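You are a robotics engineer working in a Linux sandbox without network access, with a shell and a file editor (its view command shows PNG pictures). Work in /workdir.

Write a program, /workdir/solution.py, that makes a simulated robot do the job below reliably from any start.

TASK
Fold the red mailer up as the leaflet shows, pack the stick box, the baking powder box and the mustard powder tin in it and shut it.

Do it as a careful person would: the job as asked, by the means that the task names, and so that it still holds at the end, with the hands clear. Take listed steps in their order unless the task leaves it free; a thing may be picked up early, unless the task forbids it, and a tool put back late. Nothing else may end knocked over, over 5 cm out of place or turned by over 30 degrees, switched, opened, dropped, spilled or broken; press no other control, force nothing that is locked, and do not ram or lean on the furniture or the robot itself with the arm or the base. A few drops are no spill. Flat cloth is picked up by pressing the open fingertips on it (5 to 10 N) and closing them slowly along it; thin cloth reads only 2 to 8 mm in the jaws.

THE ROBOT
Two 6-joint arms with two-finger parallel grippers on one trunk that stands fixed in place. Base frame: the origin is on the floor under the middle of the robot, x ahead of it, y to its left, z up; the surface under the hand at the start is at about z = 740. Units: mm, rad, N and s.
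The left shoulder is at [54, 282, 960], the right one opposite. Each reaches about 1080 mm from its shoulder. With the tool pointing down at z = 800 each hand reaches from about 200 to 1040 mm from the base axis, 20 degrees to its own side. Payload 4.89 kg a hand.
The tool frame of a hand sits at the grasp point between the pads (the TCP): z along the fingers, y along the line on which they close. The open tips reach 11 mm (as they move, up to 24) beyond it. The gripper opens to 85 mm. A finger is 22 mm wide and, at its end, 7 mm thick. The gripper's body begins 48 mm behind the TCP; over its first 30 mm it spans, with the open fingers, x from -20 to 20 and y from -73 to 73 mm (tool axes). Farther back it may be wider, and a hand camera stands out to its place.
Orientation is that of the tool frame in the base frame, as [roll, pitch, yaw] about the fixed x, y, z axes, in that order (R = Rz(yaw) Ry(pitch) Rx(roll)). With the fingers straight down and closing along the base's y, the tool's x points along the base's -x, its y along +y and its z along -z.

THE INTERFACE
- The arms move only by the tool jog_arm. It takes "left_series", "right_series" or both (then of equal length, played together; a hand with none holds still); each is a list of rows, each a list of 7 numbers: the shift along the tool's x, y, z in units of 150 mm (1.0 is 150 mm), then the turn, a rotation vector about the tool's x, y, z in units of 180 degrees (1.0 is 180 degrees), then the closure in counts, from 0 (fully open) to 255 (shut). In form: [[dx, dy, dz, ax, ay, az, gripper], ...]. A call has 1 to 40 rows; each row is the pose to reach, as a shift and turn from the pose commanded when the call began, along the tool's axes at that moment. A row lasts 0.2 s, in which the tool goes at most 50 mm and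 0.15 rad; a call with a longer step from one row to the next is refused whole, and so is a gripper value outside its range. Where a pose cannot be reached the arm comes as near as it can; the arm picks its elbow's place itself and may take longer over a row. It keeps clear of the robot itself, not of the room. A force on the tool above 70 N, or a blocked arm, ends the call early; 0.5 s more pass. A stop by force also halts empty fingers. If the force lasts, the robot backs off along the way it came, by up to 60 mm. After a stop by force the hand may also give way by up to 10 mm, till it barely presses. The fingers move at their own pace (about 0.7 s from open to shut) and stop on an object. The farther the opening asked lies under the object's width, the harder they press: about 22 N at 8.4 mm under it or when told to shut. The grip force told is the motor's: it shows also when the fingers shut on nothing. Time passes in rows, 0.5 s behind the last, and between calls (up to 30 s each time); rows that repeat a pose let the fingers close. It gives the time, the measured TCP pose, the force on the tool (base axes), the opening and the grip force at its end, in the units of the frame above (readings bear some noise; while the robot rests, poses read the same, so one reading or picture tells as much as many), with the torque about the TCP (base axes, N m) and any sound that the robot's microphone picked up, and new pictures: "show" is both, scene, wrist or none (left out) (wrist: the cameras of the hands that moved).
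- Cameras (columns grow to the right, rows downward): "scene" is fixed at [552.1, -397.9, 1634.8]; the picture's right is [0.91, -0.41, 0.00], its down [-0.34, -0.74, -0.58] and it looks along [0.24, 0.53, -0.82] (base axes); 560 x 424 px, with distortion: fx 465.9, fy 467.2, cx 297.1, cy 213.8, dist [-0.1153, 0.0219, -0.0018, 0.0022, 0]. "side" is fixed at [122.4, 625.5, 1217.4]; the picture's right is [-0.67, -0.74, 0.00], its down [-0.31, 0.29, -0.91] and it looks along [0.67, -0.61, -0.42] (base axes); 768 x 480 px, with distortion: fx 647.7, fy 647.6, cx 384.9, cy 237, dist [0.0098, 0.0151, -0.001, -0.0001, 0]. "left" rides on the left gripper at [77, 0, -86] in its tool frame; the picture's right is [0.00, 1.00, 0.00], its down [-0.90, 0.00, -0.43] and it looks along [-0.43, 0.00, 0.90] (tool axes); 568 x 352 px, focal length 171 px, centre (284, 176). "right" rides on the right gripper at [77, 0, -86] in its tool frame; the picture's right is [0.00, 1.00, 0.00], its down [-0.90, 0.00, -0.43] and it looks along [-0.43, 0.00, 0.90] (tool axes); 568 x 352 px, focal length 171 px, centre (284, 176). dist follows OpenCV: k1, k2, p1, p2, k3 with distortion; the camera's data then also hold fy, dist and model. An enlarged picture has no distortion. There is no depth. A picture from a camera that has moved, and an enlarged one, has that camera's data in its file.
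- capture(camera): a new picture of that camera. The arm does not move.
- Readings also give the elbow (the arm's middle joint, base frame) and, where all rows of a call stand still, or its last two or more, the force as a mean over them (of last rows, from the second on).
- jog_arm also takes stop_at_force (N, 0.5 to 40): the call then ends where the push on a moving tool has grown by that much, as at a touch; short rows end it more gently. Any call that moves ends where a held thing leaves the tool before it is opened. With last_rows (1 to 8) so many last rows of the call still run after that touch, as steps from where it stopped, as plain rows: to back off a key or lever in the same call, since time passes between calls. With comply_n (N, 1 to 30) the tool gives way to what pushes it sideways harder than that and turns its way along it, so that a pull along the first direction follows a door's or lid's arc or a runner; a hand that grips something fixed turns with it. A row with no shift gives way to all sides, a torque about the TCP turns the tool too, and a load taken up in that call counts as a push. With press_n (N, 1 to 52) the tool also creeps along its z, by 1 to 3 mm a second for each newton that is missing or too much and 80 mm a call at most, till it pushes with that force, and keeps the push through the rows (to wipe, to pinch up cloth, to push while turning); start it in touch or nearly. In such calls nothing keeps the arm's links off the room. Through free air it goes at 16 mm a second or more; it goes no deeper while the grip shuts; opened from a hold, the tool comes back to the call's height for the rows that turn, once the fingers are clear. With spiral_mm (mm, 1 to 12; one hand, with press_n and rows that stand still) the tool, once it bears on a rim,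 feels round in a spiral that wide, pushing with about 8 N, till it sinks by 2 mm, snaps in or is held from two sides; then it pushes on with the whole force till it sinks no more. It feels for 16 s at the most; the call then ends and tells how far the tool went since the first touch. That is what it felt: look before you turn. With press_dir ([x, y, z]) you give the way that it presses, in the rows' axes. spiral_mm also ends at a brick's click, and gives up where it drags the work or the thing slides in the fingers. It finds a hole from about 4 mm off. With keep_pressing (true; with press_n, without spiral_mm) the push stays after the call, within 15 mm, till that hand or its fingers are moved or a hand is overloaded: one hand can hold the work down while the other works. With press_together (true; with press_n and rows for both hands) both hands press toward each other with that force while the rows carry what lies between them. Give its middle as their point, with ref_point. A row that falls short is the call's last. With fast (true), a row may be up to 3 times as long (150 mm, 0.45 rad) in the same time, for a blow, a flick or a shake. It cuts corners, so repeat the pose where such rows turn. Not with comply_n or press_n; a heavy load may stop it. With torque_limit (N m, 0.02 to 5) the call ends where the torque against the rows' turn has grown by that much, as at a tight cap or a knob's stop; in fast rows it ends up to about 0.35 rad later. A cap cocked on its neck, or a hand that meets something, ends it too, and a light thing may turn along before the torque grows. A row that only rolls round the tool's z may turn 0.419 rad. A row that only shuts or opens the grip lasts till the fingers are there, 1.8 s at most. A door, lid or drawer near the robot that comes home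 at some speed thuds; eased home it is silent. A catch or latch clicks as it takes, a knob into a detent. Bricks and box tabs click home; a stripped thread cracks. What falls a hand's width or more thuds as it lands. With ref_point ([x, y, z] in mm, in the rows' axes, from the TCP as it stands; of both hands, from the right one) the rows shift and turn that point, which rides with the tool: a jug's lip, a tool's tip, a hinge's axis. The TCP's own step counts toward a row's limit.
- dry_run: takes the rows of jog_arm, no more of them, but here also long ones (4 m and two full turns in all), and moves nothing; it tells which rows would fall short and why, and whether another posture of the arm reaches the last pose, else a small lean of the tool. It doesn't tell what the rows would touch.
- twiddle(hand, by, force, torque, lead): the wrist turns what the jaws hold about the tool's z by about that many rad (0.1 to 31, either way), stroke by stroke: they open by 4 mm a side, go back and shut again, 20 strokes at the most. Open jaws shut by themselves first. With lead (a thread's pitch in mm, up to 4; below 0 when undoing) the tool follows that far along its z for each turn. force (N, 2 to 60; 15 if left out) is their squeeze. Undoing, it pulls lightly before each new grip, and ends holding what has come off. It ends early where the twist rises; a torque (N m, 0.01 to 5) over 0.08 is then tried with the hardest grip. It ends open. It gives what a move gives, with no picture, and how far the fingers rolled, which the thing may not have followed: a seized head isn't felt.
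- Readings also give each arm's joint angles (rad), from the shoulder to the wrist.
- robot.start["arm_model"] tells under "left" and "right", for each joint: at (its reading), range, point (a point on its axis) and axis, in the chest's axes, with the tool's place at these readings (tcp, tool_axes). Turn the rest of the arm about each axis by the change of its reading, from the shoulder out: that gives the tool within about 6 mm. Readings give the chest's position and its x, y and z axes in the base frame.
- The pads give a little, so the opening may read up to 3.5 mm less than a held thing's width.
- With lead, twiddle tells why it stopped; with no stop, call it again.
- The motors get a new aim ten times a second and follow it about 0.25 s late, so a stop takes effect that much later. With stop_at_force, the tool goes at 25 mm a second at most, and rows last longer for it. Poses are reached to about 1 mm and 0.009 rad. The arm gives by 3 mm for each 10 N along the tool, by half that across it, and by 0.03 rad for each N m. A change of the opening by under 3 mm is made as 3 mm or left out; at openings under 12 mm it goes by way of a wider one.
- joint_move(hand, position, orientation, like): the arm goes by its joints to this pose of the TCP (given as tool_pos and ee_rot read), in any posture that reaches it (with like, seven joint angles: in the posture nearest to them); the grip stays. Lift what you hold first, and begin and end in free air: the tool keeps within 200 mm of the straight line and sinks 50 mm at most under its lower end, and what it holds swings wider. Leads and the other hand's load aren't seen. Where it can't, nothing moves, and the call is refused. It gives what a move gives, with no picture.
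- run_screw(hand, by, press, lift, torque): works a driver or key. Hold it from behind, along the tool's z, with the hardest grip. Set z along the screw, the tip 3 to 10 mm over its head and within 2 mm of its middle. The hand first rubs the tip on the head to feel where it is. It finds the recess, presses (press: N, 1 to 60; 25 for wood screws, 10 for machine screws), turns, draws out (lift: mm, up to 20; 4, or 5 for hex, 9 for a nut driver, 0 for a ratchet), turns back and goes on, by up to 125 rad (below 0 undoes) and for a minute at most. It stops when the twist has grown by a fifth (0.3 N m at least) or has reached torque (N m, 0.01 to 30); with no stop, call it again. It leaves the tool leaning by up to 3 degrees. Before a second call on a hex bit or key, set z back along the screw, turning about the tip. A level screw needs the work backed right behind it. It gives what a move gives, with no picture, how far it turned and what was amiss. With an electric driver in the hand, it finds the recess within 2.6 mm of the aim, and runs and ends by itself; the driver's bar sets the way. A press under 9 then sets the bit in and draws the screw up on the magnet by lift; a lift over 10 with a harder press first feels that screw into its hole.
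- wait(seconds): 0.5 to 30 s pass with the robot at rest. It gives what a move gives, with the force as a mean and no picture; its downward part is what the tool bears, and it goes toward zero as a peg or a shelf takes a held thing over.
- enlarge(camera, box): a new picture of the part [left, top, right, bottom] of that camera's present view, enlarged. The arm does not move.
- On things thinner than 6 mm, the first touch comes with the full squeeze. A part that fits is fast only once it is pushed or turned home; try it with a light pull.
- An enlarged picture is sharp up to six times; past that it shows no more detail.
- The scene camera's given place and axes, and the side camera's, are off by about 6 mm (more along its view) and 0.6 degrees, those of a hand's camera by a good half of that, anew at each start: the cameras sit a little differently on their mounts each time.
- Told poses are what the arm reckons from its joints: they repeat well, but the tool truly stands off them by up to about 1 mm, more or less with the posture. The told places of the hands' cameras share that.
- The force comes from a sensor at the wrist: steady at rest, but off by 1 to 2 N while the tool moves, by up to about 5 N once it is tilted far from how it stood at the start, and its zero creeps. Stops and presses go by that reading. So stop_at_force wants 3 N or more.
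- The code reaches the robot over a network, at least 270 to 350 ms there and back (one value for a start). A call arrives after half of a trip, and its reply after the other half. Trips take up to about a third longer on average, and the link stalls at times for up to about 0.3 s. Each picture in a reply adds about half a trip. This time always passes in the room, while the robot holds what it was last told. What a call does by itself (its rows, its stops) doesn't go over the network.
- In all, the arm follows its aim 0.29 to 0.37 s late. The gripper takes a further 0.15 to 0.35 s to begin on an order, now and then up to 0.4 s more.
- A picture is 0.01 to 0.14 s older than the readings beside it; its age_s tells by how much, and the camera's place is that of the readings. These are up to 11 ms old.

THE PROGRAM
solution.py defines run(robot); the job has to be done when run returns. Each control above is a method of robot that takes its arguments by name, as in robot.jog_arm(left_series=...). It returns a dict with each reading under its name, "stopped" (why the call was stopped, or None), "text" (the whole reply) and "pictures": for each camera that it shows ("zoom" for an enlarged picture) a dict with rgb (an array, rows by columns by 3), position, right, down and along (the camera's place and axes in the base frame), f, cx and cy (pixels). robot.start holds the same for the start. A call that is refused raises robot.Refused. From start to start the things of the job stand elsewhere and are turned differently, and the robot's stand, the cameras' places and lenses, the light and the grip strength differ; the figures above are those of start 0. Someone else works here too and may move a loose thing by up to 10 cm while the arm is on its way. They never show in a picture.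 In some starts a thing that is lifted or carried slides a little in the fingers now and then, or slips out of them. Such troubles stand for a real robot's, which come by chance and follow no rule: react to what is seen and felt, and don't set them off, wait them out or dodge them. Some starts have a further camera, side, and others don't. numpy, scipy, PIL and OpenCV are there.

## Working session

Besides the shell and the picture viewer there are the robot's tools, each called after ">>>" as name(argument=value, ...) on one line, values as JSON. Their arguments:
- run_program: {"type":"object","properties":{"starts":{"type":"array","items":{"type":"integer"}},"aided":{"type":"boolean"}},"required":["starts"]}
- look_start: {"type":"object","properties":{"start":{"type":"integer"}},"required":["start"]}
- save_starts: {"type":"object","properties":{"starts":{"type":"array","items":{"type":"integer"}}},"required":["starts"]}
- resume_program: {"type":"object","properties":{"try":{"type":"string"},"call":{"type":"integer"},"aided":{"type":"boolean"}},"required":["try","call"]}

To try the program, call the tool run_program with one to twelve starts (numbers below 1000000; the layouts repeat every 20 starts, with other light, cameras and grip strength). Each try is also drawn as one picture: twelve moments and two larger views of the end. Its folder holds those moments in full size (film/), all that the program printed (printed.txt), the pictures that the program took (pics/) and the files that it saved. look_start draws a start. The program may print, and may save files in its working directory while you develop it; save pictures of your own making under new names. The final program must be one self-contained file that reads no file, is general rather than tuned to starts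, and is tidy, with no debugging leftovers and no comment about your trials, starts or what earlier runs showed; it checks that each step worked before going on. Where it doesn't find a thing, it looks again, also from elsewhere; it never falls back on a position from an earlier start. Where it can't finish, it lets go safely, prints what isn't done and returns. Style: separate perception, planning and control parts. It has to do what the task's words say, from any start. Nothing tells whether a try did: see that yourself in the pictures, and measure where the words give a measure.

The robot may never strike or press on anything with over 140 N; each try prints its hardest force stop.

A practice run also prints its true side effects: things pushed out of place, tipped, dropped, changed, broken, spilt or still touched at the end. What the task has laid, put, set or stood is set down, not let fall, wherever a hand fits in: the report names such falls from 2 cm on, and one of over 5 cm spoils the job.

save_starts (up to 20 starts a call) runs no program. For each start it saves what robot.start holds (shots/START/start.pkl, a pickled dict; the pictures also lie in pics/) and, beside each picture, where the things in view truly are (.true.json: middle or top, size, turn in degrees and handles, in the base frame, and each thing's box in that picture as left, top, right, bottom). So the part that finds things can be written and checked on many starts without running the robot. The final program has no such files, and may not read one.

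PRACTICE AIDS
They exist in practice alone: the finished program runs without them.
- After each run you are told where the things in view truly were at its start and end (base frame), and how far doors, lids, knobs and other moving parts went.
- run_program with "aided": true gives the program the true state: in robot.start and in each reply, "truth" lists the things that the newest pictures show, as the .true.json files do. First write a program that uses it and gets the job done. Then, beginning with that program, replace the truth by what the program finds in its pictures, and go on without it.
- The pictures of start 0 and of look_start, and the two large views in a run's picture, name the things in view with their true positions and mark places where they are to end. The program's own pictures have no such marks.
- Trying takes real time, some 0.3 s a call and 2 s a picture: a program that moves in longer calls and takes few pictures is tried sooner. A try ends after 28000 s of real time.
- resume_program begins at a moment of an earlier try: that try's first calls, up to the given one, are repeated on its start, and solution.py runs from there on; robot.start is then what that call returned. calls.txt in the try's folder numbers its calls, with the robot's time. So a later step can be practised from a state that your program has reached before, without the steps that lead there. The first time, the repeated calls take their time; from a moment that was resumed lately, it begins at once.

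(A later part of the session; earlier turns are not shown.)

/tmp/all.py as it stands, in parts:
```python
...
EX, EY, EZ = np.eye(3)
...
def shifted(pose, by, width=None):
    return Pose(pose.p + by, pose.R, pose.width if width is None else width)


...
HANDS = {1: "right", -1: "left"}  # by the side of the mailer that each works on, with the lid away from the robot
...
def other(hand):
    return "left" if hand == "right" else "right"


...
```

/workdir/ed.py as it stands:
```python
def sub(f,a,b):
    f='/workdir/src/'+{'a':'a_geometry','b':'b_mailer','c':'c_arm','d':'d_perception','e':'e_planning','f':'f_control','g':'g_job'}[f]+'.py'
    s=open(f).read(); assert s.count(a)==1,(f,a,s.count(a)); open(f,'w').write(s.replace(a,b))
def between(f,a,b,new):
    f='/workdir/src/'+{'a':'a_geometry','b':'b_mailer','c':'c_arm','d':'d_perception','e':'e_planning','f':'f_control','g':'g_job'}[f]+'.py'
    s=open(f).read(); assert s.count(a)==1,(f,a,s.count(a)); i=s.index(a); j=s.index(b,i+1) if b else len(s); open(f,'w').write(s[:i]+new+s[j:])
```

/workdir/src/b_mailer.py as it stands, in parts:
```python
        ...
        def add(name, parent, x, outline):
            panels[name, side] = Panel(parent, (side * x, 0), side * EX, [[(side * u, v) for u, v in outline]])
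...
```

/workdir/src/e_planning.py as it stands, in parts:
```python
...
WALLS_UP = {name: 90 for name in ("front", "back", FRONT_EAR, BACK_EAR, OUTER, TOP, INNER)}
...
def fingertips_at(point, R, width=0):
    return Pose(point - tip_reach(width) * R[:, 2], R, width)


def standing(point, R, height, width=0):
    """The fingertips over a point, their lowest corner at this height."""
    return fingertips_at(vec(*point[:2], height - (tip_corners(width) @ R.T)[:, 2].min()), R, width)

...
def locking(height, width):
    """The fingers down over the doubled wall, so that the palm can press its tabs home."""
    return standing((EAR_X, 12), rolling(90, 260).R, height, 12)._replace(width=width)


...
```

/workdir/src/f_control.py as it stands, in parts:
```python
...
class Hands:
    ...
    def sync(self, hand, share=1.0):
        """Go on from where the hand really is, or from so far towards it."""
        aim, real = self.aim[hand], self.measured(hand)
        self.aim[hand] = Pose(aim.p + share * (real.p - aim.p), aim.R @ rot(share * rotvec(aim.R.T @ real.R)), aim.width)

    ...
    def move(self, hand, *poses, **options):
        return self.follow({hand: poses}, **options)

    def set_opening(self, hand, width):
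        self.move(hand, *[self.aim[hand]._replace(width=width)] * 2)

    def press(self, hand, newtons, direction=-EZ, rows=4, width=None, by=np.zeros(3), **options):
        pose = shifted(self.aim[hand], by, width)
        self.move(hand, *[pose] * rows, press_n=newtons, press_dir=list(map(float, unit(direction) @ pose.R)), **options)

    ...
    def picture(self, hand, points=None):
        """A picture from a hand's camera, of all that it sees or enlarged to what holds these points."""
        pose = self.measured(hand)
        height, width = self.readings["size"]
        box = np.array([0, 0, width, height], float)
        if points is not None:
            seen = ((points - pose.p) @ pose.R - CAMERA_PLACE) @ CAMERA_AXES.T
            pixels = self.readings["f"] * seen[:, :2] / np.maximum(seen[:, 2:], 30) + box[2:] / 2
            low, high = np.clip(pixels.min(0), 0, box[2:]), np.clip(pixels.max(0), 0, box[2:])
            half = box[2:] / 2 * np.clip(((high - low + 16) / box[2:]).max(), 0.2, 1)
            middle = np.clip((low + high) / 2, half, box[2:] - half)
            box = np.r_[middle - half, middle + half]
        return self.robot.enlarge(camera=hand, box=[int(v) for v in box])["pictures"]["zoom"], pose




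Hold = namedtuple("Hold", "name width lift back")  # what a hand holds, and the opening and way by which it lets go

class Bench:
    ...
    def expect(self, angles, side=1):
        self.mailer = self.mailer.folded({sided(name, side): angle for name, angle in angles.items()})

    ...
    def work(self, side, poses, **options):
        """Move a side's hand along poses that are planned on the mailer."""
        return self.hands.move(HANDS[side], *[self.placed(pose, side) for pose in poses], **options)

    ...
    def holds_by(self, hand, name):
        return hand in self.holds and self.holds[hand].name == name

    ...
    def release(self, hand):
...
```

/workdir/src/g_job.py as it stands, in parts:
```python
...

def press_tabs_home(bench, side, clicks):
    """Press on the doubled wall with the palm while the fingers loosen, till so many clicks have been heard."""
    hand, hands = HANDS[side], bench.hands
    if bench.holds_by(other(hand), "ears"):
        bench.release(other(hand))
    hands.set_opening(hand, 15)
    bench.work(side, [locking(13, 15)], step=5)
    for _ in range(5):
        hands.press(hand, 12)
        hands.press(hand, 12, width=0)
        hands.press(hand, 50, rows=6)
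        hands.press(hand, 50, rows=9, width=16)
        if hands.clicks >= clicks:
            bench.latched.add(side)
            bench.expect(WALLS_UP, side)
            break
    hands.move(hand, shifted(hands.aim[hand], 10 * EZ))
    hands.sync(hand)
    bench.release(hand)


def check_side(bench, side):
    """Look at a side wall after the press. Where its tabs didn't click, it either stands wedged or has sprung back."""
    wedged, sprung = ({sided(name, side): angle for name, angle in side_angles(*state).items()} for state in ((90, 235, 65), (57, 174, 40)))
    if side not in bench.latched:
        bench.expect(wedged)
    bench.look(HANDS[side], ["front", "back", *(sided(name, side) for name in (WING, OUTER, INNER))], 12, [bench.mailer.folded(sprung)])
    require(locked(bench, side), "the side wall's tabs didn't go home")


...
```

```bash
cd /workdir; cat src/d*; cat dev.py build.py; cat sm.sh lg.sh cl.sh ed.py
```

```text
# ======================================================================================
# Perception
# ======================================================================================

def sample(image, pixels):
    flat = (pixels.reshape(-1, pixels.shape[-2], 2) - 0.5).astype(np.float32)
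    return cv2.remap(image, flat, None, cv2.INTER_LINEAR).reshape(pixels.shape[:-1] + image.shape[2:])


class View:
    """A picture from a hand's camera, with the table as white."""

    def __init__(self, hand, picture, tool, white, error):
        self.hand, self.picture, self.tool = hand, picture, tool
        self.f, self.centre = picture["f"], vec(picture["cx"], picture["cy"])
        self.size = vec(*picture["rgb"].shape[1::-1])
        self.colour = cv2.GaussianBlur(picture["rgb"].astype(np.float32) / np.float32(white), (0, 0), 0.7)
        r, g, b = self.colour.transpose(2, 0, 1)
        self.redness = r - g
        self.red = ((r - g) > 0.25 * (r + g) + 0.02) & ((r - b) > 0.2 * (r + b)) & (g - b < 0.4 * (r - g))
        black = (self.colour.max(2) < 0.36) & (np.ptp(self.colour, axis=2) < 0.07)
        self.hidden = cv2.dilate(cv2.morphologyEx(np.uint8(black), cv2.MORPH_OPEN, np.ones((7, 7))), np.ones((7, 7))) > 0
        self.correct(error)

    def correct(self, error):
        """Take in the mounting error of the camera: a shift (mm) and a turn (degrees) along the tool's axes."""
        self.position = self.picture["position"] + self.tool.R @ error[:3]
        self.axes = np.array([self.picture[k] for k in ("right", "down", "along")]) @ rot(self.tool.R @ np.radians(error[3:])).T

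    def hide(self, balls):
        """Leave out what these balls cover."""
        pixels, depth = self.project(balls[:, :3])
        cover = np.uint8(self.hidden)
        for pixel, radius in zip(pixels[depth > 60], (self.f * balls[:, 3] / depth)[depth > 60]):
            cv2.circle(cover, tuple(int(v) for v in pixel), int(radius), 1, -1)
        self.hidden = cover > 0

    def project(self, points):
        seen = (points - self.position) @ self.axes.T
        depth = np.maximum(seen[..., 2], 10)
        return self.centre + self.f * seen[..., :2] / depth[..., None], depth

    def rays(self, pixels):
        return np.c_[(pixels - self.centre) / self.f, np.ones(len(pixels))] @ self.axes

    def inside(self, pixels, margin=1):
        return ((pixels > margin) & (pixels < self.size - margin)).all(-1)


def match_edges(view, mailer, search):
    """Marks on the model's visible borders of red, each with its normal in the picture and where the picture has it."""
    points = mailer.place(SOLID.mark_owners, SOLID.marks)
    pixels, depth = view.project(points)
    along = view.project(mailer.place(SOLID.mark_owners, SOLID.marks + SOLID.tangents))[0] - pixels
    normal = along[:, ::-1] * (1, -1) / (np.linalg.norm(along, axis=1, keepdims=True) + 1e-9)
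    marks = np.flatnonzero(view.inside(pixels, 4) & (depth > 30))
    (near_a, red_a), (near_b, red_b) = (mailer.cast(view.position, view.rays(pixels[marks] + d * normal[marks])) for d in (0.1, -0.1))
    normal[marks[red_b]] *= -1  # from here on it points into the red
    marks = marks[(red_a != red_b) & (np.abs(np.minimum(near_a, near_b) - depth[marks]) < 2)]
    for distance in (1.5, -1.5):
        marks = marks[mailer.cast(view.position, view.rays(pixels[marks] + distance * normal[marks]))[1] == (distance > 0)]
    marks = marks[~view.hidden[tuple(pixels[marks].astype(int).T[::-1])]]
    pixels, normal = pixels[marks], normal[marks]
    if not len(marks):
        return marks, normal, pixels, np.zeros(0, bool)
    offsets = np.arange(-search - 2, search + 2.1, 0.5)
    line = pixels[:, None] + offsets[:, None] * normal[:, None]
    profile = np.mean([sample(view.redness, line + d * normal[:, None, ::-1] * (1, -1)) for d in (-1.5, 0, 1.5)], axis=0)
    rise = profile[:, 6:] - profile[:, :-6]
    rows = np.arange(len(marks))
    best = 1 + (rise * np.exp(-0.5 * (offsets[3:-3] / (search + 1)) ** 2))[:, 1:-1].argmax(1)
    before, peak, after = (rise[rows, best + k] for k in (-1, 0, 1))
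    fraction = np.clip((after - before) / (2 * (2 * peak - before - after) + 1e-9), -1, 1)
    found = pixels + (offsets[best + 3] + 0.5 * fraction)[:, None] * normal
    good = (peak >= np.maximum(before, after)) & (peak > np.maximum(0.03, 0.3 * profile[rows, best + 6]))
    good &= view.inside(found, 3) & (sample(np.float32(view.red), (found + 2 * normal)[None])[0] > 0.5)
    return marks, normal, found, good


Fit = namedtuple("Fit", "mailer error agreeing marks")  # the last two: how many marks the pictures bear out, of how many


def fit_edges(views, start, spread, error, error_spread=(0,) * 6, searches=(10, 6, 4, 2.5, 2.5)):
    """Adjust the mailer, and if it has a spread the camera's error, till its edges lie on those in one camera's pictures."""
    centre, spread = np.r_[start.values(), error], np.r_[spread, error_spread]
    values, free = centre.copy(), np.flatnonzero(spread)

    def apply(values):
        for view in views:
            view.correct(values[-6:])
        return Mailer.from_values(values[:-6])

    def misses(values):
        mailer = apply(values)
        return np.concatenate([((view.project(mailer.place(SOLID.mark_owners[marks], SOLID.marks[marks]))[0] - found) * normal).sum(1)
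                               for view, (marks, normal, found, _) in zip(views, matches)])

    for search in searches:
        mailer = apply(values)
        matches = [match_edges(view, mailer, search) for view in views]
        good, miss = np.concatenate([match[3] for match in matches]), misses(values)
        slopes = np.array([(misses(values + 0.01 * np.eye(len(values))[i]) - miss) / 0.01 for i in free]).T
        change = np.zeros(len(free))
        for _ in range(6):
            weights = 0.25 * good / (1 + ((miss + slopes @ change) / (0.35 * search)) ** 2) ** 2
            information = slopes.T @ (slopes * weights[:, None]) + np.diag(spread[free] ** -2.0)
            change = -np.linalg.solve(information, slopes.T @ (weights * miss) + (values - centre)[free] / spread[free] ** 2)
        values[free] += change
    return Fit(apply(values), values[-6:], np.sum(good & (np.abs(miss + slopes @ change) < 1.5)), len(good))


def support(fit):
    return fit.agreeing / max(1, fit.marks)


def climb(score, values, steps, rounds=5):
    """Step along one value after another while the score rises, in ever smaller steps."""
    best = score(values)
    for size in 0.5 ** np.arange(rounds):
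        for _ in range(12):
            before = best
            for i, sign in product(np.flatnonzero(steps), (1, -1)):
                trial = values + sign * size * steps * (np.arange(len(steps)) == i)
                result = score(trial)
                if result > best:
                    values, best = trial, result
            if best == before:
                break
    return values


def draw(shape, outlines):
    canvas = np.zeros(shape, np.uint8)
    for outline in outlines:
        cv2.fillConvexPoly(canvas, np.int32(np.clip(outline - 0.5, -2000, 2000) * 16), 1, shift=4)
    return canvas > 0


def silhouette(view, mailer, shrink=1):
    pixels = view.project(mailer.corners())[0] / shrink
    return draw(tuple(view.size[::-1].astype(int) // shrink), np.split(pixels, SOLID.splits))


def outline_in(view, points):
    return cv2.convexHull(np.float32(view.project(points)[0]))[:, 0]


def mismatch(view, mailer):
    """The share of the model's silhouette that the picture belies, or that is missing from it. Packed things don't count."""
    model = silhouette(view, mailer)
    labels = cv2.connectedComponents(np.uint8(view.red))[1]
    seen = np.isin(labels, np.unique(labels[model & view.red]))
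    seen |= model & draw(model.shape, [outline_in(view, mailer.frame.point(list(product(*zip(*PACKING_SPACE)))))])
    wrong = cv2.morphologyEx(np.uint8((seen != model) & ~view.hidden), cv2.MORPH_OPEN, np.ones((5, 5)))
    return wrong.sum() / max(1, (model & ~view.hidden).sum())


def fit_silhouette(view, prior, loose, wander):
    """A rough fit of the mailer's place and of the loose creases to the red in a picture."""
    weights = cv2.resize(np.float32(np.where(view.red, 1, -0.7) * ~view.hidden), tuple(view.size.astype(int) // 2), interpolation=cv2.INTER_AREA)
    centre, is_loose = prior.values(), np.array([name in loose for name in HINGES])
    cost = np.r_[np.full(4, 20 / wander), is_loose * 1.0]

    def score(values):
        return weights[silhouette(view, Mailer.from_values(values), 2)].sum() - cost @ np.abs(values - centre)

    place = np.r_[wander / 2, wander / 2, 0, wander / 5, np.zeros(len(HINGES))]
    values = climb(score, centre, place, 3)
    for i in 4 + np.flatnonzero(is_loose):
        values = max((np.where(np.arange(len(values)) == i, angle, values) for angle in [values[i], *range(-40, 125, 8)]), key=score)
    return Mailer.from_values(climb(score, values, place / 2 + np.r_[np.zeros(4), 8 * is_loose]))


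def locate_mailer(view, guesses, loose, error, wander):
    """The best of the fits that begin at these guesses and at the best silhouettes near them."""
    spread = np.r_[wander, wander, 0, wander / 2, [15 if name in loose else 4 for name in HINGES]]
    starts = guesses + [fit_silhouette(view, guess, loose, wander) for guess in guesses]
    fits = [fit_edges([view], start, spread, error) for start in starts]
    return max(fits, key=lambda fit: 2 * fit.agreeing - fit.marks - 1000 * mismatch(view, fit.mailer))


def table_white(picture, level):
    """The colour of the bare table in a picture that shows it."""
    view = View(None, picture, Pose(np.zeros(3), np.eye(3)), np.ones(3), np.zeros(6))
    pixels = view.project(np.array(list(product(range(450, 950, 10), range(-450, 450, 10), [level]))))[0]
    colours = sample(view.colour, pixels[view.inside(pixels)][None])[0]
    bright = colours[colours.min(1) >= np.percentile(colours.min(1), 50)]
    unclipped = bright[bright.max(1) <= max(245, np.percentile(bright.max(1), 10))]
    return unit(np.median(unclipped, axis=0)) * np.linalg.norm(np.median(bright, axis=0))


def patches(view, thing, pale):
    """The pixels of each patch of a thing's colour; with `pale` also where a glare has bleached it."""
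    hue, saturation, value = cv2.split(cv2.cvtColor(view.colour, cv2.COLOR_RGB2HSV))
    coloured = (hue > thing.hues[0] - 6 * pale) & (hue < thing.hues[1] + 6 * pale)
    coloured &= (saturation > thing.saturation * (0.45 if pale else 1)) & (value * saturation > 0.05) & ~view.hidden
    count, labels = cv2.connectedComponents(cv2.dilate(np.uint8(coloured), np.ones((5, 5))))
    sizes = np.bincount(labels[coloured], minlength=count)
    return [np.argwhere((labels == label) & coloured)[:, ::-1] for label in np.flatnonzero(sizes >= 25)]


def find_thing(view, thing, level, near=True):
    """Fits of a thing, lying at this level, to the patches of its colour: (overlap, frame), the best first."""
    found, shape = [], view.hidden.shape
    for pixels in patches(view, thing, False) + (patches(view, thing, True) if near else []):
        hull = cv2.convexHull(np.int32(pixels))[:, 0] + 0.5
        rays = view.rays(hull)
        if rays[:, 2].max() > -0.1:
            continue
        flat = view.position + rays * (level + THING_HEIGHT - view.position[2]) / rays[:, 2:]
        middle, sizes, turn = cv2.minAreaRect(np.float32(flat[:, :2]))
        if not 0.35 < sizes[0] * sizes[1] / (thing.length * thing.width) < 3:
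            continue
        patch = draw(shape, [hull])
        known = patch | ~view.hidden

        def overlap(values):
            outline = outline_in(view, thing_corners(thing, Frame(values[:3], np.radians(values[3]))))
            model = draw(shape, [outline]) & known
            return (model & patch).sum() / max((model | patch).sum(), 0.7 * cv2.contourArea(outline))

        values = climb(overlap, vec(*middle, level, turn + 90 * (sizes[1] > sizes[0])), vec(4, 4, 0, 4))
        filled = min(1, len(pixels) / (0.4 * patch.sum()))
        found.append((filled * overlap(values), Frame(values[:3], np.radians(values[3]))))
    return sorted(found, key=lambda fit: -fit[0])


def candidates(views, thing, table):
    """Places on the table where these views show a thing, those with the most and the best fits first."""
    fits = [fit for view in views for fit in find_thing(view, thing, table.level, near=False) if table.holds(fit[1].origin)]
    places = []
    while fits:
        groups = [[fit for fit in fits if np.linalg.norm(fit[1].origin - frame.origin) < 35] for _, frame in fits]
        group = max(groups, key=lambda group: sum(overlap ** 3 for overlap, _ in group))
        places.append(max(group, key=lambda fit: fit[0])[1])
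        fits = [fit for fit in fits if fit not in group]
    return places


class Table:
    """A map of the table top, drawn from pictures taken high above it."""

    CELL, ORIGIN, SHAPE = 4.0, vec(100, -800), (300, 400)

    def __init__(self, views, level):
        self.level = level
        cells = np.indices(self.SHAPE).transpose(1, 2, 0)
        points = np.dstack([self.ORIGIN + self.CELL * (cells + 0.5), np.full(self.SHAPE, level)])
        seen, red, bare = np.zeros((3, *self.SHAPE))
        for view in views:
            pixels = view.project(points)[0]
            shown = view.inside(pixels) & (sample(np.float32(view.hidden), pixels) == 0)
            colour = sample(view.colour, pixels)
            seen += shown
            red += shown * sample(np.float32(view.red), pixels)
            bare += shown & (colour.min(2) > 0.5) & (np.ptp(colour, axis=2) < 0.16 * colour.max(2))
        self.seen, self.red, self.bare = seen > 0, red > 0.5 * seen, bare > 0.4 * seen
        top = cv2.morphologyEx(np.uint8(self.bare | self.red), cv2.MORPH_CLOSE, np.ones((3, 3)))
        count, labels, sizes, _ = cv2.connectedComponentsWithStats(cv2.morphologyEx(top, cv2.MORPH_OPEN, np.ones((9, 9))))
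        if count < 2:
            raise Trouble("the table is not to be seen")
        top = labels == 1 + sizes[1:, cv2.CC_STAT_AREA].argmax()
        xs, ys = points[:, 0, 0], points[0, :, 1]
        self.front = np.median(xs[top.argmax(0)[top.any(0)]])
        near = top[(xs > self.front + 40) & (xs < self.front + 400)]
        self.right, self.left = np.median(ys[near.argmax(1)]), np.median(ys[::-1][near[:, ::-1].argmax(1)])
        self.back = np.median(xs[::-1][top[::-1].argmax(0)[top.any(0)]])

    def holds(self, points, margin=0):
        return bool(np.all((points[..., :2] > (self.front + margin, self.right + margin))
                           & (points[..., :2] < (self.back - margin, self.left - margin))))

    def cells(self, points):
        return (points[..., :2] - self.ORIGIN) / self.CELL

    def find_blank(self):
        """The flat blank that covers the most red and the least else, and what share of it is red."""
        weights, best = np.float32(np.where(self.red, 1, -1) * self.seen), (-np.inf, None)
        for yaw in np.radians(np.arange(0, 360, 4)):
            corners = Mailer(Frame(np.zeros(3), yaw)).corners()[:, 1::-1] / self.CELL + 80.5
            template = np.float32(draw((161, 161), np.split(corners, SOLID.splits)))
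            scores = cv2.filter2D(weights, -1, template, borderType=cv2.BORDER_CONSTANT) / template.sum()
            if scores.max() > best[0]:
                cell = np.unravel_index(scores.argmax(), self.SHAPE)
                best = scores.max(), Mailer(Frame((*(self.ORIGIN + self.CELL * np.add(cell, 0.5)), self.level), yaw))
        return best

    def find_leaflet(self, mailer):
        """End the usable top in front of the leaflet, which shows by its red drawings."""
        blank = np.uint8(draw(self.SHAPE, np.split(self.cells(mailer.corners())[:, ::-1], SOLID.splits)))
        drawings = cv2.erode(np.uint8(self.red), np.ones((3, 3))) > cv2.dilate(blank, np.ones((11, 11)))
        places = self.ORIGIN + self.CELL * np.argwhere(drawings)
        places = places[(places[:, 0] > self.front + 300) & (places[:, 1] > self.right + 50) & (places[:, 1] < self.left - 50)]
        self.back = min([self.back, *(places[:, 0] - 50)])




# ---------------- development harness ----------------
import pickle as _pk, time as _tm
_VERBOSE = True; _now = [None]
np.set_printoptions(precision=1, suppress=True, linewidth=220)
_N = {'front wall': 'front', 'back wall': 'back', 'lid': 'lid', 'tuck flap': 'tuck'}
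for _a, _s in (('right', 1), ('left', -1)):
    _N.update({f'{_a} {k}': (v, _s) for k, v in (('front ear', 'front ear'), ('back ear', 'back ear'), ('outer wall', 'outer'), ('wall top', 'top'), ('inner wall', 'inner'), ('lid wing', 'wing'))})
def _ab(n): return n[:2] if isinstance(n, str) else ''.join(w[0] for w in n[0].split()) + 'RL'[n[1] < 0]
class _Spy:
    def __init__(s, r): s.r, s.start, s.Refused, s.n, s.truth = r, r.start, r.Refused, _N0, {}
    def __getattr__(s, k):
        def call(**kw):
            with open('states.pkl', 'ab') as f: _pk.dump((s.n, _now[0], _state(_bench)), f)
            s.n += 1
            rep = getattr(s.r, k)(**kw)
            if rep.get('truth'): s.truth = {t['name'].replace('red mailer ', ''): t for t in rep['truth']}
            if rep.get('stopped') and 'as was asked' not in rep['stopped']: _log('STOP', rep['stopped'][:150])
            for l in rep['text'].splitlines():
                if l.startswith('heard') or 'short by' in l: _log(l[:150])
            if _VERBOSE and k == 'jog_arm' and _bench.mailer is not None:
                h = [x[:-7] for x in kw if x.endswith('_series')][0]; F = _bench.mailer.frame; m = s.truth.get('red mailer', {})
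                with open('calls_log.txt', 'a') as f: print(f'[{s.n}]', h[0], len(kw[h + '_series']), kw.get('press_n', ''), F.local(rep[h + '_tool_pos']), 'F', np.array(rep[h + '_wrist_force']) @ F.R, 'w', rep[h + '_gripper_width'],
                    m.get('centre', ''), m.get('yaw', ''), m.get('tilt', ''), ' '.join(f"{_ab(k)}={s.truth[n]['now']:.0f}" for n, k in _N.items() if abs(s.truth.get(n, {}).get('now', 0)) > 4), file=f)
            return rep
        return call
def _log(*a):
    with open('log.txt', 'a') as f: print(f'[{_spy.n}]', *a, file=f)
def _cmp(m):
    T = _spy.truth; t = T.get('red mailer'); o = ''
    if t: o = f"at {m.values()[[0,1,3]]} err {np.r_[m.frame.origin[:2]-t['centre'][:2], np.degrees(wrap(m.frame.yaw-np.radians(t['yaw'])))]} tilt {t['tilt']} "
    else: o = f"at {m.values()[[0,1,3]]} "
    for n, k in _N.items():
        tr = T.get(n, {}).get('now')
        if abs(m.angles[k]) > 4 or (tr is not None and abs(tr) > 4): o += f"{_ab(k)}={m.angles[k]:.0f}" + (f"/{tr:.0f} " if tr is not None else ' ')
    return o
_locate_mailer = locate_mailer
def locate_mailer(view, prior, loose, errors, wander):
    t = _tm.process_time(); fit = _locate_mailer(view, prior, loose, errors, wander)
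    _log('LOOK', view.hand[0], f'sup {support(fit):.2f} mis {mismatch(view, fit.mailer):.3f} {_tm.process_time()-t:.1f}s', _cmp(fit.mailer))
    _pk.dump(dict(hand=view.hand, picture=view.picture, tool=tuple(view.tool), white=_bench.white[view.hand], errors=errors, prior=[p.values() for p in prior], loose=list(loose), wander=wander,
                  truth=_spy.truth, other=tuple(_bench.hands.aim[other(view.hand)]), fit=fit.mailer.values()), open(f'look{_spy.n:04d}.pkl', 'wb'))
    return fit
_find_thing = find_thing
def find_thing(view, thing, level, **kw):
    r = _find_thing(view, thing, level, **kw); t = _spy.truth.get(thing.name)
    if r and view.f > 175: _log('THING', thing.name[:5], *[f"{o:.2f} {f.origin[:2]} {np.degrees(f.yaw):.0f}" for o, f in r[:2]], '' if not t else f"true {t['centre']} {t['yaw']} tilt {t['tilt']}")
    return r
def _traced(f, name):
    def g(*a, **k):
        _log('>', name, *[getattr(x, 'name', x) for x in a[1:] if isinstance(x, (str, int, Thing, Flap))])
        try: return f(*a, **k)
        except Trouble as e: _log('TROUBLE', name, e); raise
    return g
_recover = recover
def recover(b):
    if _STOP: raise SystemExit
    _recover(b)
for _n in 'park pry hold_side crease lift_the_lid hold_ears reopen_the_lid roll_inner_wall press_tabs_home clear_the_wing fold_side put_in recover'.split(): globals()[_n] = _traced(globals()[_n], _n)
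for _n in 'hold_down hold_wall pick search'.split(): setattr(Bench, _n, _traced(getattr(Bench, _n), _n))
_calibrate = Bench.calibrate
def _cal(self, hand):
    _calibrate(self, hand); t = self.table; _log('CAL', self.errors[hand], _cmp(self.mailer), 'table', t.front, t.back, t.right, t.left)
Bench.calibrate = _cal
_pinch = Bench.pinch
def _pin(self, hand, name, *a):
    try: _pinch(self, hand, name, *a)
    finally: _log('pinch', name, self.hands.opening(hand), self.hands.force(hand))
Bench.pinch = _pin
def _state(b):
    return dict(errors=b.errors, white=b.white, table=b.table and dict(front=b.table.front, back=b.table.back, left=b.table.left, right=b.table.right), mailer=b.mailer and b.mailer.values(),
                things={k.name: (*v.origin, v.yaw) for k, v in b.things.items()}, holds={h: (v[0] if isinstance(v[0], str) else 'x', *v[1:]) for h, v in b.holds.items()},
                aim={h: (a.p, a.R, a.width) for h, a in b.hands.aim.items()}, model=b.hands.robot.start['arm_model'], size=b.hands.readings['size'], f=b.hands.readings['f'],
                readings={k: v for k, v in b.hands.readings.items() if k.startswith(('left_', 'right_', 'chest'))})
def _stepped(name, f):
    def g(b):
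        _log('=====', name); _now[0] = name
        with open('states.pkl', 'ab') as fh: _pk.dump((_spy.n, name, _state(b)), fh)
        if _STOP and name.startswith(_STOP): raise SystemExit
        return f(b)
    return name, g
STEPS = tuple(_stepped(*s) for s in STEPS)
_init = Bench.__init__
def _binit(self, robot):
    global _bench
    _bench = self
    if _RESUME:
        S = _RESUME[1]; z = np.zeros((*S['size'], 3), np.uint8)
        robot.start = {**S['readings'], 'arm_model': S['model'], 'pictures': {h: dict(rgb=z, f=S['f']) for h in ('left', 'right')}}
        globals()['table_white'] = lambda *a: None
    _init(self, robot)
    if _RESUME:
        self.errors, self.white, self.holds = S['errors'], S['white'], {h: Hold(*v) for h, v in S['holds'].items()}
        self.table = Table.__new__(Table); self.table.__dict__.update(S['table'], level=TABLE_LEVEL)
        self.mailer = Mailer.from_values(S['mailer']); self.hands.aim = {h: Pose(*a) for h, a in S['aim'].items()}
        self.latched = {s for s in (1, -1) if abs(sum(self.angle(n, s) for n in (OUTER, TOP, INNER)) - 270) < 25}
        self.things = {t: Frame(S['things'][t.name][:3], S['things'][t.name][3]) for t in THINGS if t.name in S['things']}
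Bench.__init__ = _binit
_run = run
def run(robot):
    global _spy, STEPS
    _spy = _Spy(robot)
    if _RESUME: STEPS = STEPS[[n for n, _ in STEPS].index(_RESUME[0]):]
    if 'experiment' in globals():
        b = Bench(_spy); _now[0] = _RESUME and _RESUME[0]
        try: experiment(b)
        except Trouble as e: print('TROUBLE', e)
        return
    try: _run(_spy)
    except SystemExit: pass
"""build.py [final] | [stop=prefix] [resume=RUN:call] [extra=file]"""
import sys,glob,pickle,base64,zlib
s=''.join(open(f).read() for f in sorted(glob.glob('/workdir/src/[a-g]_*.py')))
o=dict(a.split('=') if '=' in a else (a,1) for a in sys.argv[1:])
if 'final' not in o:
    res='None'; n0=0
    if 'resume' in o:
        r,c=o['resume'].split(':'); n0=int(c); f=open(glob.glob(f'/workdir/runs/{r}*/states.pkl')[0],'rb')
        while True:
            n,name,S=pickle.load(f)
            if n==n0: break
        res=f"__import__('pickle').loads(__import__('base64').b64decode({base64.b64encode(pickle.dumps((name,S)))!r}))"
    s+=f"\n_STOP={o.get('stop')!r}\n_N0={n0}\n_RESUME={res}\n"
    if 'extra' in o: s+=open(o['extra']).read()
    s+=open('/workdir/dev.py').read()
open('/workdir/solution.py','w').write(s); compile(s,'s','exec')
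#!/bin/sh
# sm.sh RUN : one-line-per-event summary of all starts of runs matching RUN
for d in /workdir/runs/$1*; do echo "## $(basename $d) $(tail -1 $d/log.txt | cut -d' ' -f1) $(grep LOOK $d/log.txt | tail -1 | grep -oE ' (li|tu)=[-0-9/]*' | tr -d '\n') $(python3 /workdir/pk.py $(basename $d) | tail -1) | $(tr '\n' '|' < $d/printed.txt | cut -c1-500)"; grep -E "TROUBLE|STOP|short by" $d/log.txt | grep -v "held thing left" | cut -c1-140 | head -${N:-6}; done
#!/bin/sh
# lg.sh RUN [from [to]] : compact log
d=$(ls -d /workdir/runs/$1*|head -1); awk -v a=${2:-0} -v b=${3:-9999} -F'[][]' '$2>=a && $2<=b' $d/${F:-log}.txt | sed 's/ tilt 0 / /; s/(the readings.*//; s/; the commanded.*//' | sed -E 's/ (fr|ba|[fb]e[RL]|[oti][RL]|w[RL])=(8[7-9]|9[0-3])(\/(8[7-9]|9[0-3]))?\b//g; s/\.0,/,/g; s/\.0\]/]/g; s/  +/ /g; s/\[ /[/g' | grep -v "held thing left" | cut -c1-${W:-210}
#!/bin/sh
# cl.sh RUN from to : compact calls log
d=$(ls -d /workdir/runs/$1*|head -1); awk -v a=${2:-0} -v b=${3:-9999} -F'[][]' '$2>=a && $2<=b' $d/calls_log.txt | sed -E 's/\.0,/,/g; s/, 74[0-9]\.0\]/]/; s/  +/ /g; s/\[ /[/g' | sed -E "s/${X:-zzz}=[-0-9]+ ?//g" | cut -c1-${W:-170}
def sub(f,a,b):
    f='/workdir/src/'+{'a':'a_geometry','b':'b_mailer','c':'c_arm','d':'d_perception','e':'e_planning','f':'f_control','g':'g_job'}[f]+'.py'
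    s=open(f).read(); assert s.count(a)==1,(f,a,s.count(a)); open(f,'w').write(s.replace(a,b))
def between(f,a,b,new):
    f='/workdir/src/'+{'a':'a_geometry','b':'b_mailer','c':'c_arm','d':'d_perception','e':'e_planning','f':'f_control','g':'g_job'}[f]+'.py'
    s=open(f).read(); assert s.count(a)==1,(f,a,s.count(a)); i=s.index(a); j=s.index(b,i+1) if b else len(s); open(f,'w').write(s[:i]+new+s[j:])
```

```bash
cd /workdir; ls runs | tail -20; ./lg.sh 079_start3 | grep -n -E "press_tabs|heard|STOP|TROUBLE" | head -30
```

```text
072_start12
073_start13
073_start14
073_start15
073_start16
073_start17
073_start18
073_start19
074_start13
075_start13
076_start13
077_start13
078_start13
079_start0
079_start13
079_start19
079_start3
079_start4
079_start9
080_start0
70:[230] > press_tabs_home 1 2
71:[239] STOP stopped in row 1 (right hand): the force on the tool passed its limit at 70 N 
72:[239] heard: click, click
87:[283] > press_tabs_home -1 4
88:[289] heard: click, click
148:[423] TROUBLE hold_wall the fingers missed the side wall
154:[431] TROUBLE hold_wall the fingers missed the side wall
160:[440] TROUBLE hold_wall the fingers missed the side wall
```

```bash
cd /workdir; X='(li|tu|w[RL]|[fb]e[RL])' W=190 ./cl.sh 079_start3 226 248;  X='(li|tu|w[RL]|[fb]e[RL])' W=190 ./cl.sh 079_start3 280 296; grep -E "^\[(2[4-9][0-9]|3[0-9][0-9]|4[01][0-9])\] LOOK" runs/079_start3/log.txt | grep -oE "^\[[0-9]+\]| [oti][RL]=[-0-9/]+" | tr -d '\n' | sed 's/\[/\n[/g' | awk 'NR%4==0'
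```

```text
[226] l 6 20 [-101.5 1.4 77.8] F [1. -0.6 14.7] w 30.8 [601, 3] -89.0 0 oR=89 tR=5 iR=119 
[227] r 12 [89.9 5.8 63.4] F [-4.9 0.5 6.7] w 17.6 [600, 3] -89.0 0 oR=90 tR=29 iR=133 
[228] r 1 [93. 3. 57.9] F [-1.8 0.7 2.2] w 12.0 [600, 2] -89.0 0 oR=90 tR=47 iR=127 
[229] r 1 [92.8 2.6 57. ] F [-2.8 1.1 2.7] w 15.6 [600, 2] -89.0 0 oR=90 tR=45 iR=126 
[230] r 2 [94.4 2.7 55.6] F [-0.4 2.3 0.4] w 9.2 [600, 2] -89.0 0 oR=90 tR=55 iR=124 
[231] l 4 [-101.9 0.6 108.8] F [0.9 -1.4 -0.4] w 29.2 [599, 3] -89.0 1 ba=90 oR=90 tR=57 iR=122 
[232] l 2 [-101.4 1.1 137.7] F [0.9 -0.9 -0.5] w 29.2 [599, 2] -89.0 0 ba=89 oR=90 tR=57 iR=122 
[233] l 2 [-111.9 -9.5 195.6] F [1. -1.2 0. ] w 29.2 [599, 2] -89.0 0 fr=91 ba=89 oR=90 tR=58 iR=122 
[234] r 2 [94.8 1.2 55.5] F [0.3 0.6 -0.5] w 15.2 [598, -1] -89.0 0 fr=84 ba=84 oR=90 tR=49 iR=121 
[235] r 3 [94.6 1.3 42.6] F [2.2 0.2 3.4] w 15.6 [598, -1] -89.0 0 fr=84 ba=84 oR=90 tR=50 iR=123 
[236] r 4 12 [94.8 1.7 34.5] F [0.8 0.4 3.3] w 15.6 [598, -1] -89.0 0 fr=84 ba=84 oR=90 tR=52 iR=122 
[237] r 4 12 [95.1 1.8 33.8] F [3.6 0.9 11.8] w 9.2 [598, 1] -88.0 0 fr=84 ba=84 oR=90 tR=58 iR=122 
[238] r 6 50 [94.8 1.8 33.4] F [8.4 -5.6 50.4] w 9.2 [598, 2] -89.0 0 fr=84 ba=84 oR=90 tR=60 iR=120 
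[239] r 9 50 [93.4 1.6 31.1] F [0.1 -2.2 4.7] w 16.0 [598, 2] -89.0 0 fr=83 ba=83 oR=90 tR=83 iR=97 
[240] r 1 [93.3 1.8 39.2] F [0.8 0.3 -1. ] w 16.0 [599, 2] -89.0 0 fr=87 ba=88 oR=90 tR=82 iR=97 
[241] r 2 [93.3 1.8 39.3] F [0.4 0.2 -0.7] w 55.2 [599, 2] -89.0 0 fr=87 ba=88 oR=90 tR=82 iR=97 
[242] r 6 [93.3 1.8 119.6] F [0.5 0.3 -1.2] w 55.2 [599, 2] -89.0 0 fr=87 ba=88 oR=90 tR=82 iR=97 
[243] r 10 [164.7 3.1 252.2] F [-0.9 0.7 0.5] w 85.2 [599, 2] -89.0 0 fr=87 ba=88 tR=82 
[245] r 11 [95.3 -46.5 113.8] F [0.7 0.1 -0.8] w 30.4 [599, 2] -89.0 0 fr=87 ba=88 oR=90 tR=82 iR=97 
[246] r 3 [94.7 -17.7 61.5] F [0.7 0.4 -0.6] w 30.4 [599, 2] -89.0 0 fr=87 ba=88 oR=90 tR=82 iR=97 
[247] r 2 [94.8 -18. 61.4] F [0.9 -0.1 -0.8] w 9.6 [599, 3] -89.0 0 fr=87 ba=88 oR=90 tR=82 iR=98 
[248] l 18 [-167.1 11.2 252.2] F [2. -2. 0.9] w 85.2 [599, 3] -89.0 0 fr=87 ba=88 oR=90 tR=82 iR=98 
[280] l 12 [-91.4 5.3 64.5] F [1.3 -0.9 11.4] w 17.2 [599, 2] -89.0 0 oR=90 tR=81 iR=100 oL=90 tL=30 iL=133
[281] l 1 [-94. 2.1 57.7] F [0.9 -0.4 -0.3] w 16.0 [598, 4] -89.0 0 oR=90 tR=81 iR=100 oL=90 tL=41 iL=127
[282] l 1 [-94.6 2.7 57.5] F [1.7 -0. 5.3] w 15.6 [598, 4] -89.0 0 oR=90 tR=81 iR=100 oL=90 tL=42 iL=127
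[283] l 2 [-96.4 2.5 56.3] F [-2.9 -0.9 1.9] w 9.2 [599, 3] -89.0 0 oR=90 tR=81 iR=100 oL=90 tL=57 iL=122
[284] l 2 [-96.4 2.3 56.6] F [2.1 -1.3 0.4] w 15.2 [598, 5] -89.0 0 oR=90 tR=81 iR=100 oL=90 tL=51 iL=121
[285] l 3 [-94.6 2.4 41. ] F [0.9 -1.2 2.7] w 15.6 [598, 4] -89.0 0 oR=90 tR=81 iR=100 oL=90 tL=48 iL=124
[286] l 4 12 [-94.6 2.5 34.4] F [0.4 -0.4 5.7] w 15.6 [598, 4] -89.0 0 oR=90 tR=80 iR=100 oL=90 tL=50 iL=124
[287] l 4 12 [-96.4 2.6 33.9] F [-4.9 -2.3 12.6] w 9.2 [598, 4] -89.0 0 oR=90 tR=80 iR=100 oL=90 tL=58 iL=122
[288] l 6 50 [-96.3 2.7 33.4] F [-10. -7. 49.] w 9.2 [598, 3] -89.0 0 oR=90 tR=80 iR=100 oL=90 tL=61 iL=119
[289] l 9 50 [-94. 2.4 29.7] F [-3.3 -8.7 49.8] w 16.4 [598, 3] -89.0 0 oR=90 tR=80 iR=100 oL=90 tL=94 iL=86
[290] l 1 [-94.1 2.4 29.9] F [-2.4 -3. 28. ] w 16.0 [598, 3] -89.0 0 oR=90 tR=80 iR=100 oL=90 tL=94 iL=86
[291] l 2 [-94.6 2. 30.3] F [0.2 -1.2 0.1] w 55.2 [599, 4] -89.0 0 oR=90 tR=80 iR=100 oL=90 tL=93 iL=86
[292] l 6 [-94.4 1.5 97.3] F [0.8 -1.5 -0.4] w 55.2 [598, 4] -89.0 0 oR=90 tR=80 iR=100 oL=90 tL=93 iL=86
[293] l 10 [-166. 10.7 252.4] F [1.8 -2.2 -0.4] w 85.2 [598, 4] -89.0 0 fr=89 ba=89 oR=90 tR=80 iR=100 
[296] l 10 [-184.8 100.9 177.1] F [3.1 -1.9 0. ] w 0.0 [598, 4] -89.0 0 fr=89 ba=89 oR=90 tR=80 iR=100 tL=93
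[256] oR=90/90 tR=90/82 iR=90/99
[295] oR=90/90 tR=90/80 iR=90/100 oL=90 tL=90 iL=90
[324] oR=89 tR=90 iR=90/100 oL=91/90 tL=90/92 iL=90/88
[359] oR=90/90 tR=90/79 iR=90/101 oL=89/90 tL=90/91 iL=90
[390] oR=90 tR=90/79 iR=90/101 oL=89 tL=90/91 iL=90
[396] oR=90 tR=90/79 iR=90/101 oL=90 tL=90/91 iL=90
```

```bash
cd /workdir; for r in 079_start19 079_start4 079_start0 079_start9 079_start13; do echo "## $r"; for n in $(grep -E "heard: click" runs/$r/log.txt | grep -oE "^\[[0-9]+" | tr -d '['); do X='(li|tu|w[RL]|[fb]e[RL]|fr|ba)' W=190 ./cl.sh $r $n $((n+1)) | sed -E 's/\[[0-9]+, -?[0-9]+\] -?[0-9.]+ [0-9]+//'; done;  grep -E " LOOK" runs/$r/log.txt | tail -12 | head -1 | grep -oE " [ti][RL]=[-0-9/]+" | tr -d '\n'; echo; done
```

```text
## 079_start19
[254] r 9 50 [92.5 3.1 30.6] F [-0. -6. 49.8] w 15.9  oR=90 tR=88 iR=92 
[255] r 1 [92.9 3.3 30.8] F [-1.5 -3.9 30.3] w 15.9  oR=90 tR=90 iR=90 
[305] l 9 50 [-93.8 1.9 29.1] F [-1.4 -5.9 51.1] w 15.9  oR=90 tR=87 iR=93 oL=90 tL=94 iL=86
[306] l 1 [-94.3 1.9 29.3] F [-0.2 -3.1 30.9] w 15.9  oR=90 tR=87 iR=93 oL=90 tL=94 iL=86
 tR=90/86 iR=90/94 tL=90/92 iL=90/88
## 079_start4
[239] l 9 50 [-93.7 1.2 29.4] F [-3. -5.3 49.4] w 15.6  oL=90 tL=88 iL=93 
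[240] l 1 [-93.8 1.4 29.7] F [-1.7 -2.9 28.9] w 15.6  oL=90 tL=89 iL=92 
[293] r 9 50 [94.4 2.1 28.8] F [3. -4.6 50.4] w 15.6  oR=90 tR=94 iR=86 oL=90 tL=86 iL=94 
[294] r 1 [94.8 2. 29. ] F [1.5 -2.2 29. ] w 15.6  oR=90 tR=94 iR=86 oL=90 tL=86 iL=94 
 tR=90/91 iR=90/88 tL=90/83 iL=90/96
## 079_start0
[247] r 6 50 [96.6 2.6 31.4] F [7.3 -4.7 45.2] w 9.9  oR=90 tR=81 iR=99 
[248] r 9 50 [94.9 2.5 29.8] F [2.1 -5.7 49.2] w 16.0  oR=90 tR=94 iR=86 
[303] l 6 50 [-96.2 2.3 30.5] F [-9. -6.1 46. ] w 9.9  oR=90 tR=91 iR=89 oL=90 tL=81 iL=99
[304] l 9 50 [-93.9 2. 28.7] F [-3.8 -7.7 50.7] w 16.0  oR=90 tR=91 iR=89 oL=90 tL=94 iL=86
 tR=90/90 iR=90/90 tL=90/91 iL=90
## 079_start9
[237] r 6 50 [95.5 1.9 30.6] F [6.5 -2.5 48.7] w 10.4  oR=90 tR=82 iR=98 
[238] r 9 50 [93.5 1.4 29. ] F [2. -4.3 49.5] w 16.3  oR=90 tR=94 iR=86 
[287] l 6 50 [-95.2 2.2 30.4] F [-4.5 -5.5 45.5] w 9.7  oR=90 tR=91 iR=89 oL=90 tL=82 iL=98
[288] l 9 50 [-93.7 1.6 28.4] F [-1. -4.4 48.8] w 15.6  oR=90 tR=91 iR=89 oL=90 tL=94 iL=86
 tR=90/90 iR=90/89 tL=90/91 iL=90
## 079_start13
[241] r 9 50 [93.5 2.8 29.3] F [-0.6 -4.1 52. ] w 16.0  oR=90 tR=95 iR=86 
[242] r 1 [93.7 2.8 29.5] F [-0.7 -0.5 30.6] w 16.0  oR=90 tR=95 iR=86 
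[291] l 9 50 [-93.8 2.1 28.9] F [-1.2 -5.5 49.7] w 16.4  oR=90 tR=92 iR=88 oL=90 tL=94 iL=86
[292] l 1 [-94.1 2.1 29.1] F [-0.1 -1. 30.4] w 16.4  oR=90 tR=92 iR=88 oL=90 tL=94 iL=86
 tR=90/91 iR=90/89 tL=90/92 iL=90/88
```

```bash
cd /workdir; cat > e_.py <<'EOF'
from ed import *
sub('f','''        pose = shifted(self.aim[hand], by, width)
        self.move(hand,''','''        pose = shifted(self.aim[hand], by, width)
        return self.move(hand,''')
between('g','def press_tabs_home','def check_side','''def palm_on_wall(bench, side):
    bench.hands.set_opening(HANDS[side], 15)
    bench.work(side, [locking(13, 15)], step=5)


def palm_off(bench, hand):
    bench.hands.move(hand, shifted(bench.hands.aim[hand], 10 * EZ))
    bench.hands.sync(hand)
    bench.release(hand)


def press_tabs_home(bench, side, clicks):
    """Press on the doubled wall with the palm while the fingers loosen, till so many clicks have been heard."""
    hand, hands = HANDS[side], bench.hands
    if bench.holds_by(other(hand), "ears"):
        bench.release(other(hand))
    palm_on_wall(bench, side)
    for _ in range(5):
        hands.press(hand, 12)
        hands.press(hand, 12, width=0)
        hands.press(hand, 50, rows=6)
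        cut_short = hands.press(hand, 50, rows=9, width=16)
        if cut_short:
            hands.press(hand, 45, rows=8, width=16)
        if hands.clicks >= clicks:
            bench.latched.add(side)
            bench.expect(WALLS_UP, side)
            break
    palm_off(bench, hand)


def press_again(bench, side):
    """Seat the side that was folded first, now that the ears under it lie level."""
    palm_on_wall(bench, side)
    bench.hands.press(HANDS[side], 12)
    bench.hands.press(HANDS[side], 50, rows=8)
    palm_off(bench, HANDS[side])


''')
sub('g','''    check_side(bench, side)

''','''    check_side(bench, side)
    if bench.holds_by(other(hand), "wall"):
        press_again(bench, -side)

''')
sub('f','''["zoom"], pose




Hold''','''["zoom"], pose


Hold''')
sub('e','''R, width)




# Each''','''R, width)


# Each''')
EOF
python3 e_.py; python3 build.py
```

```text
(no output)
```

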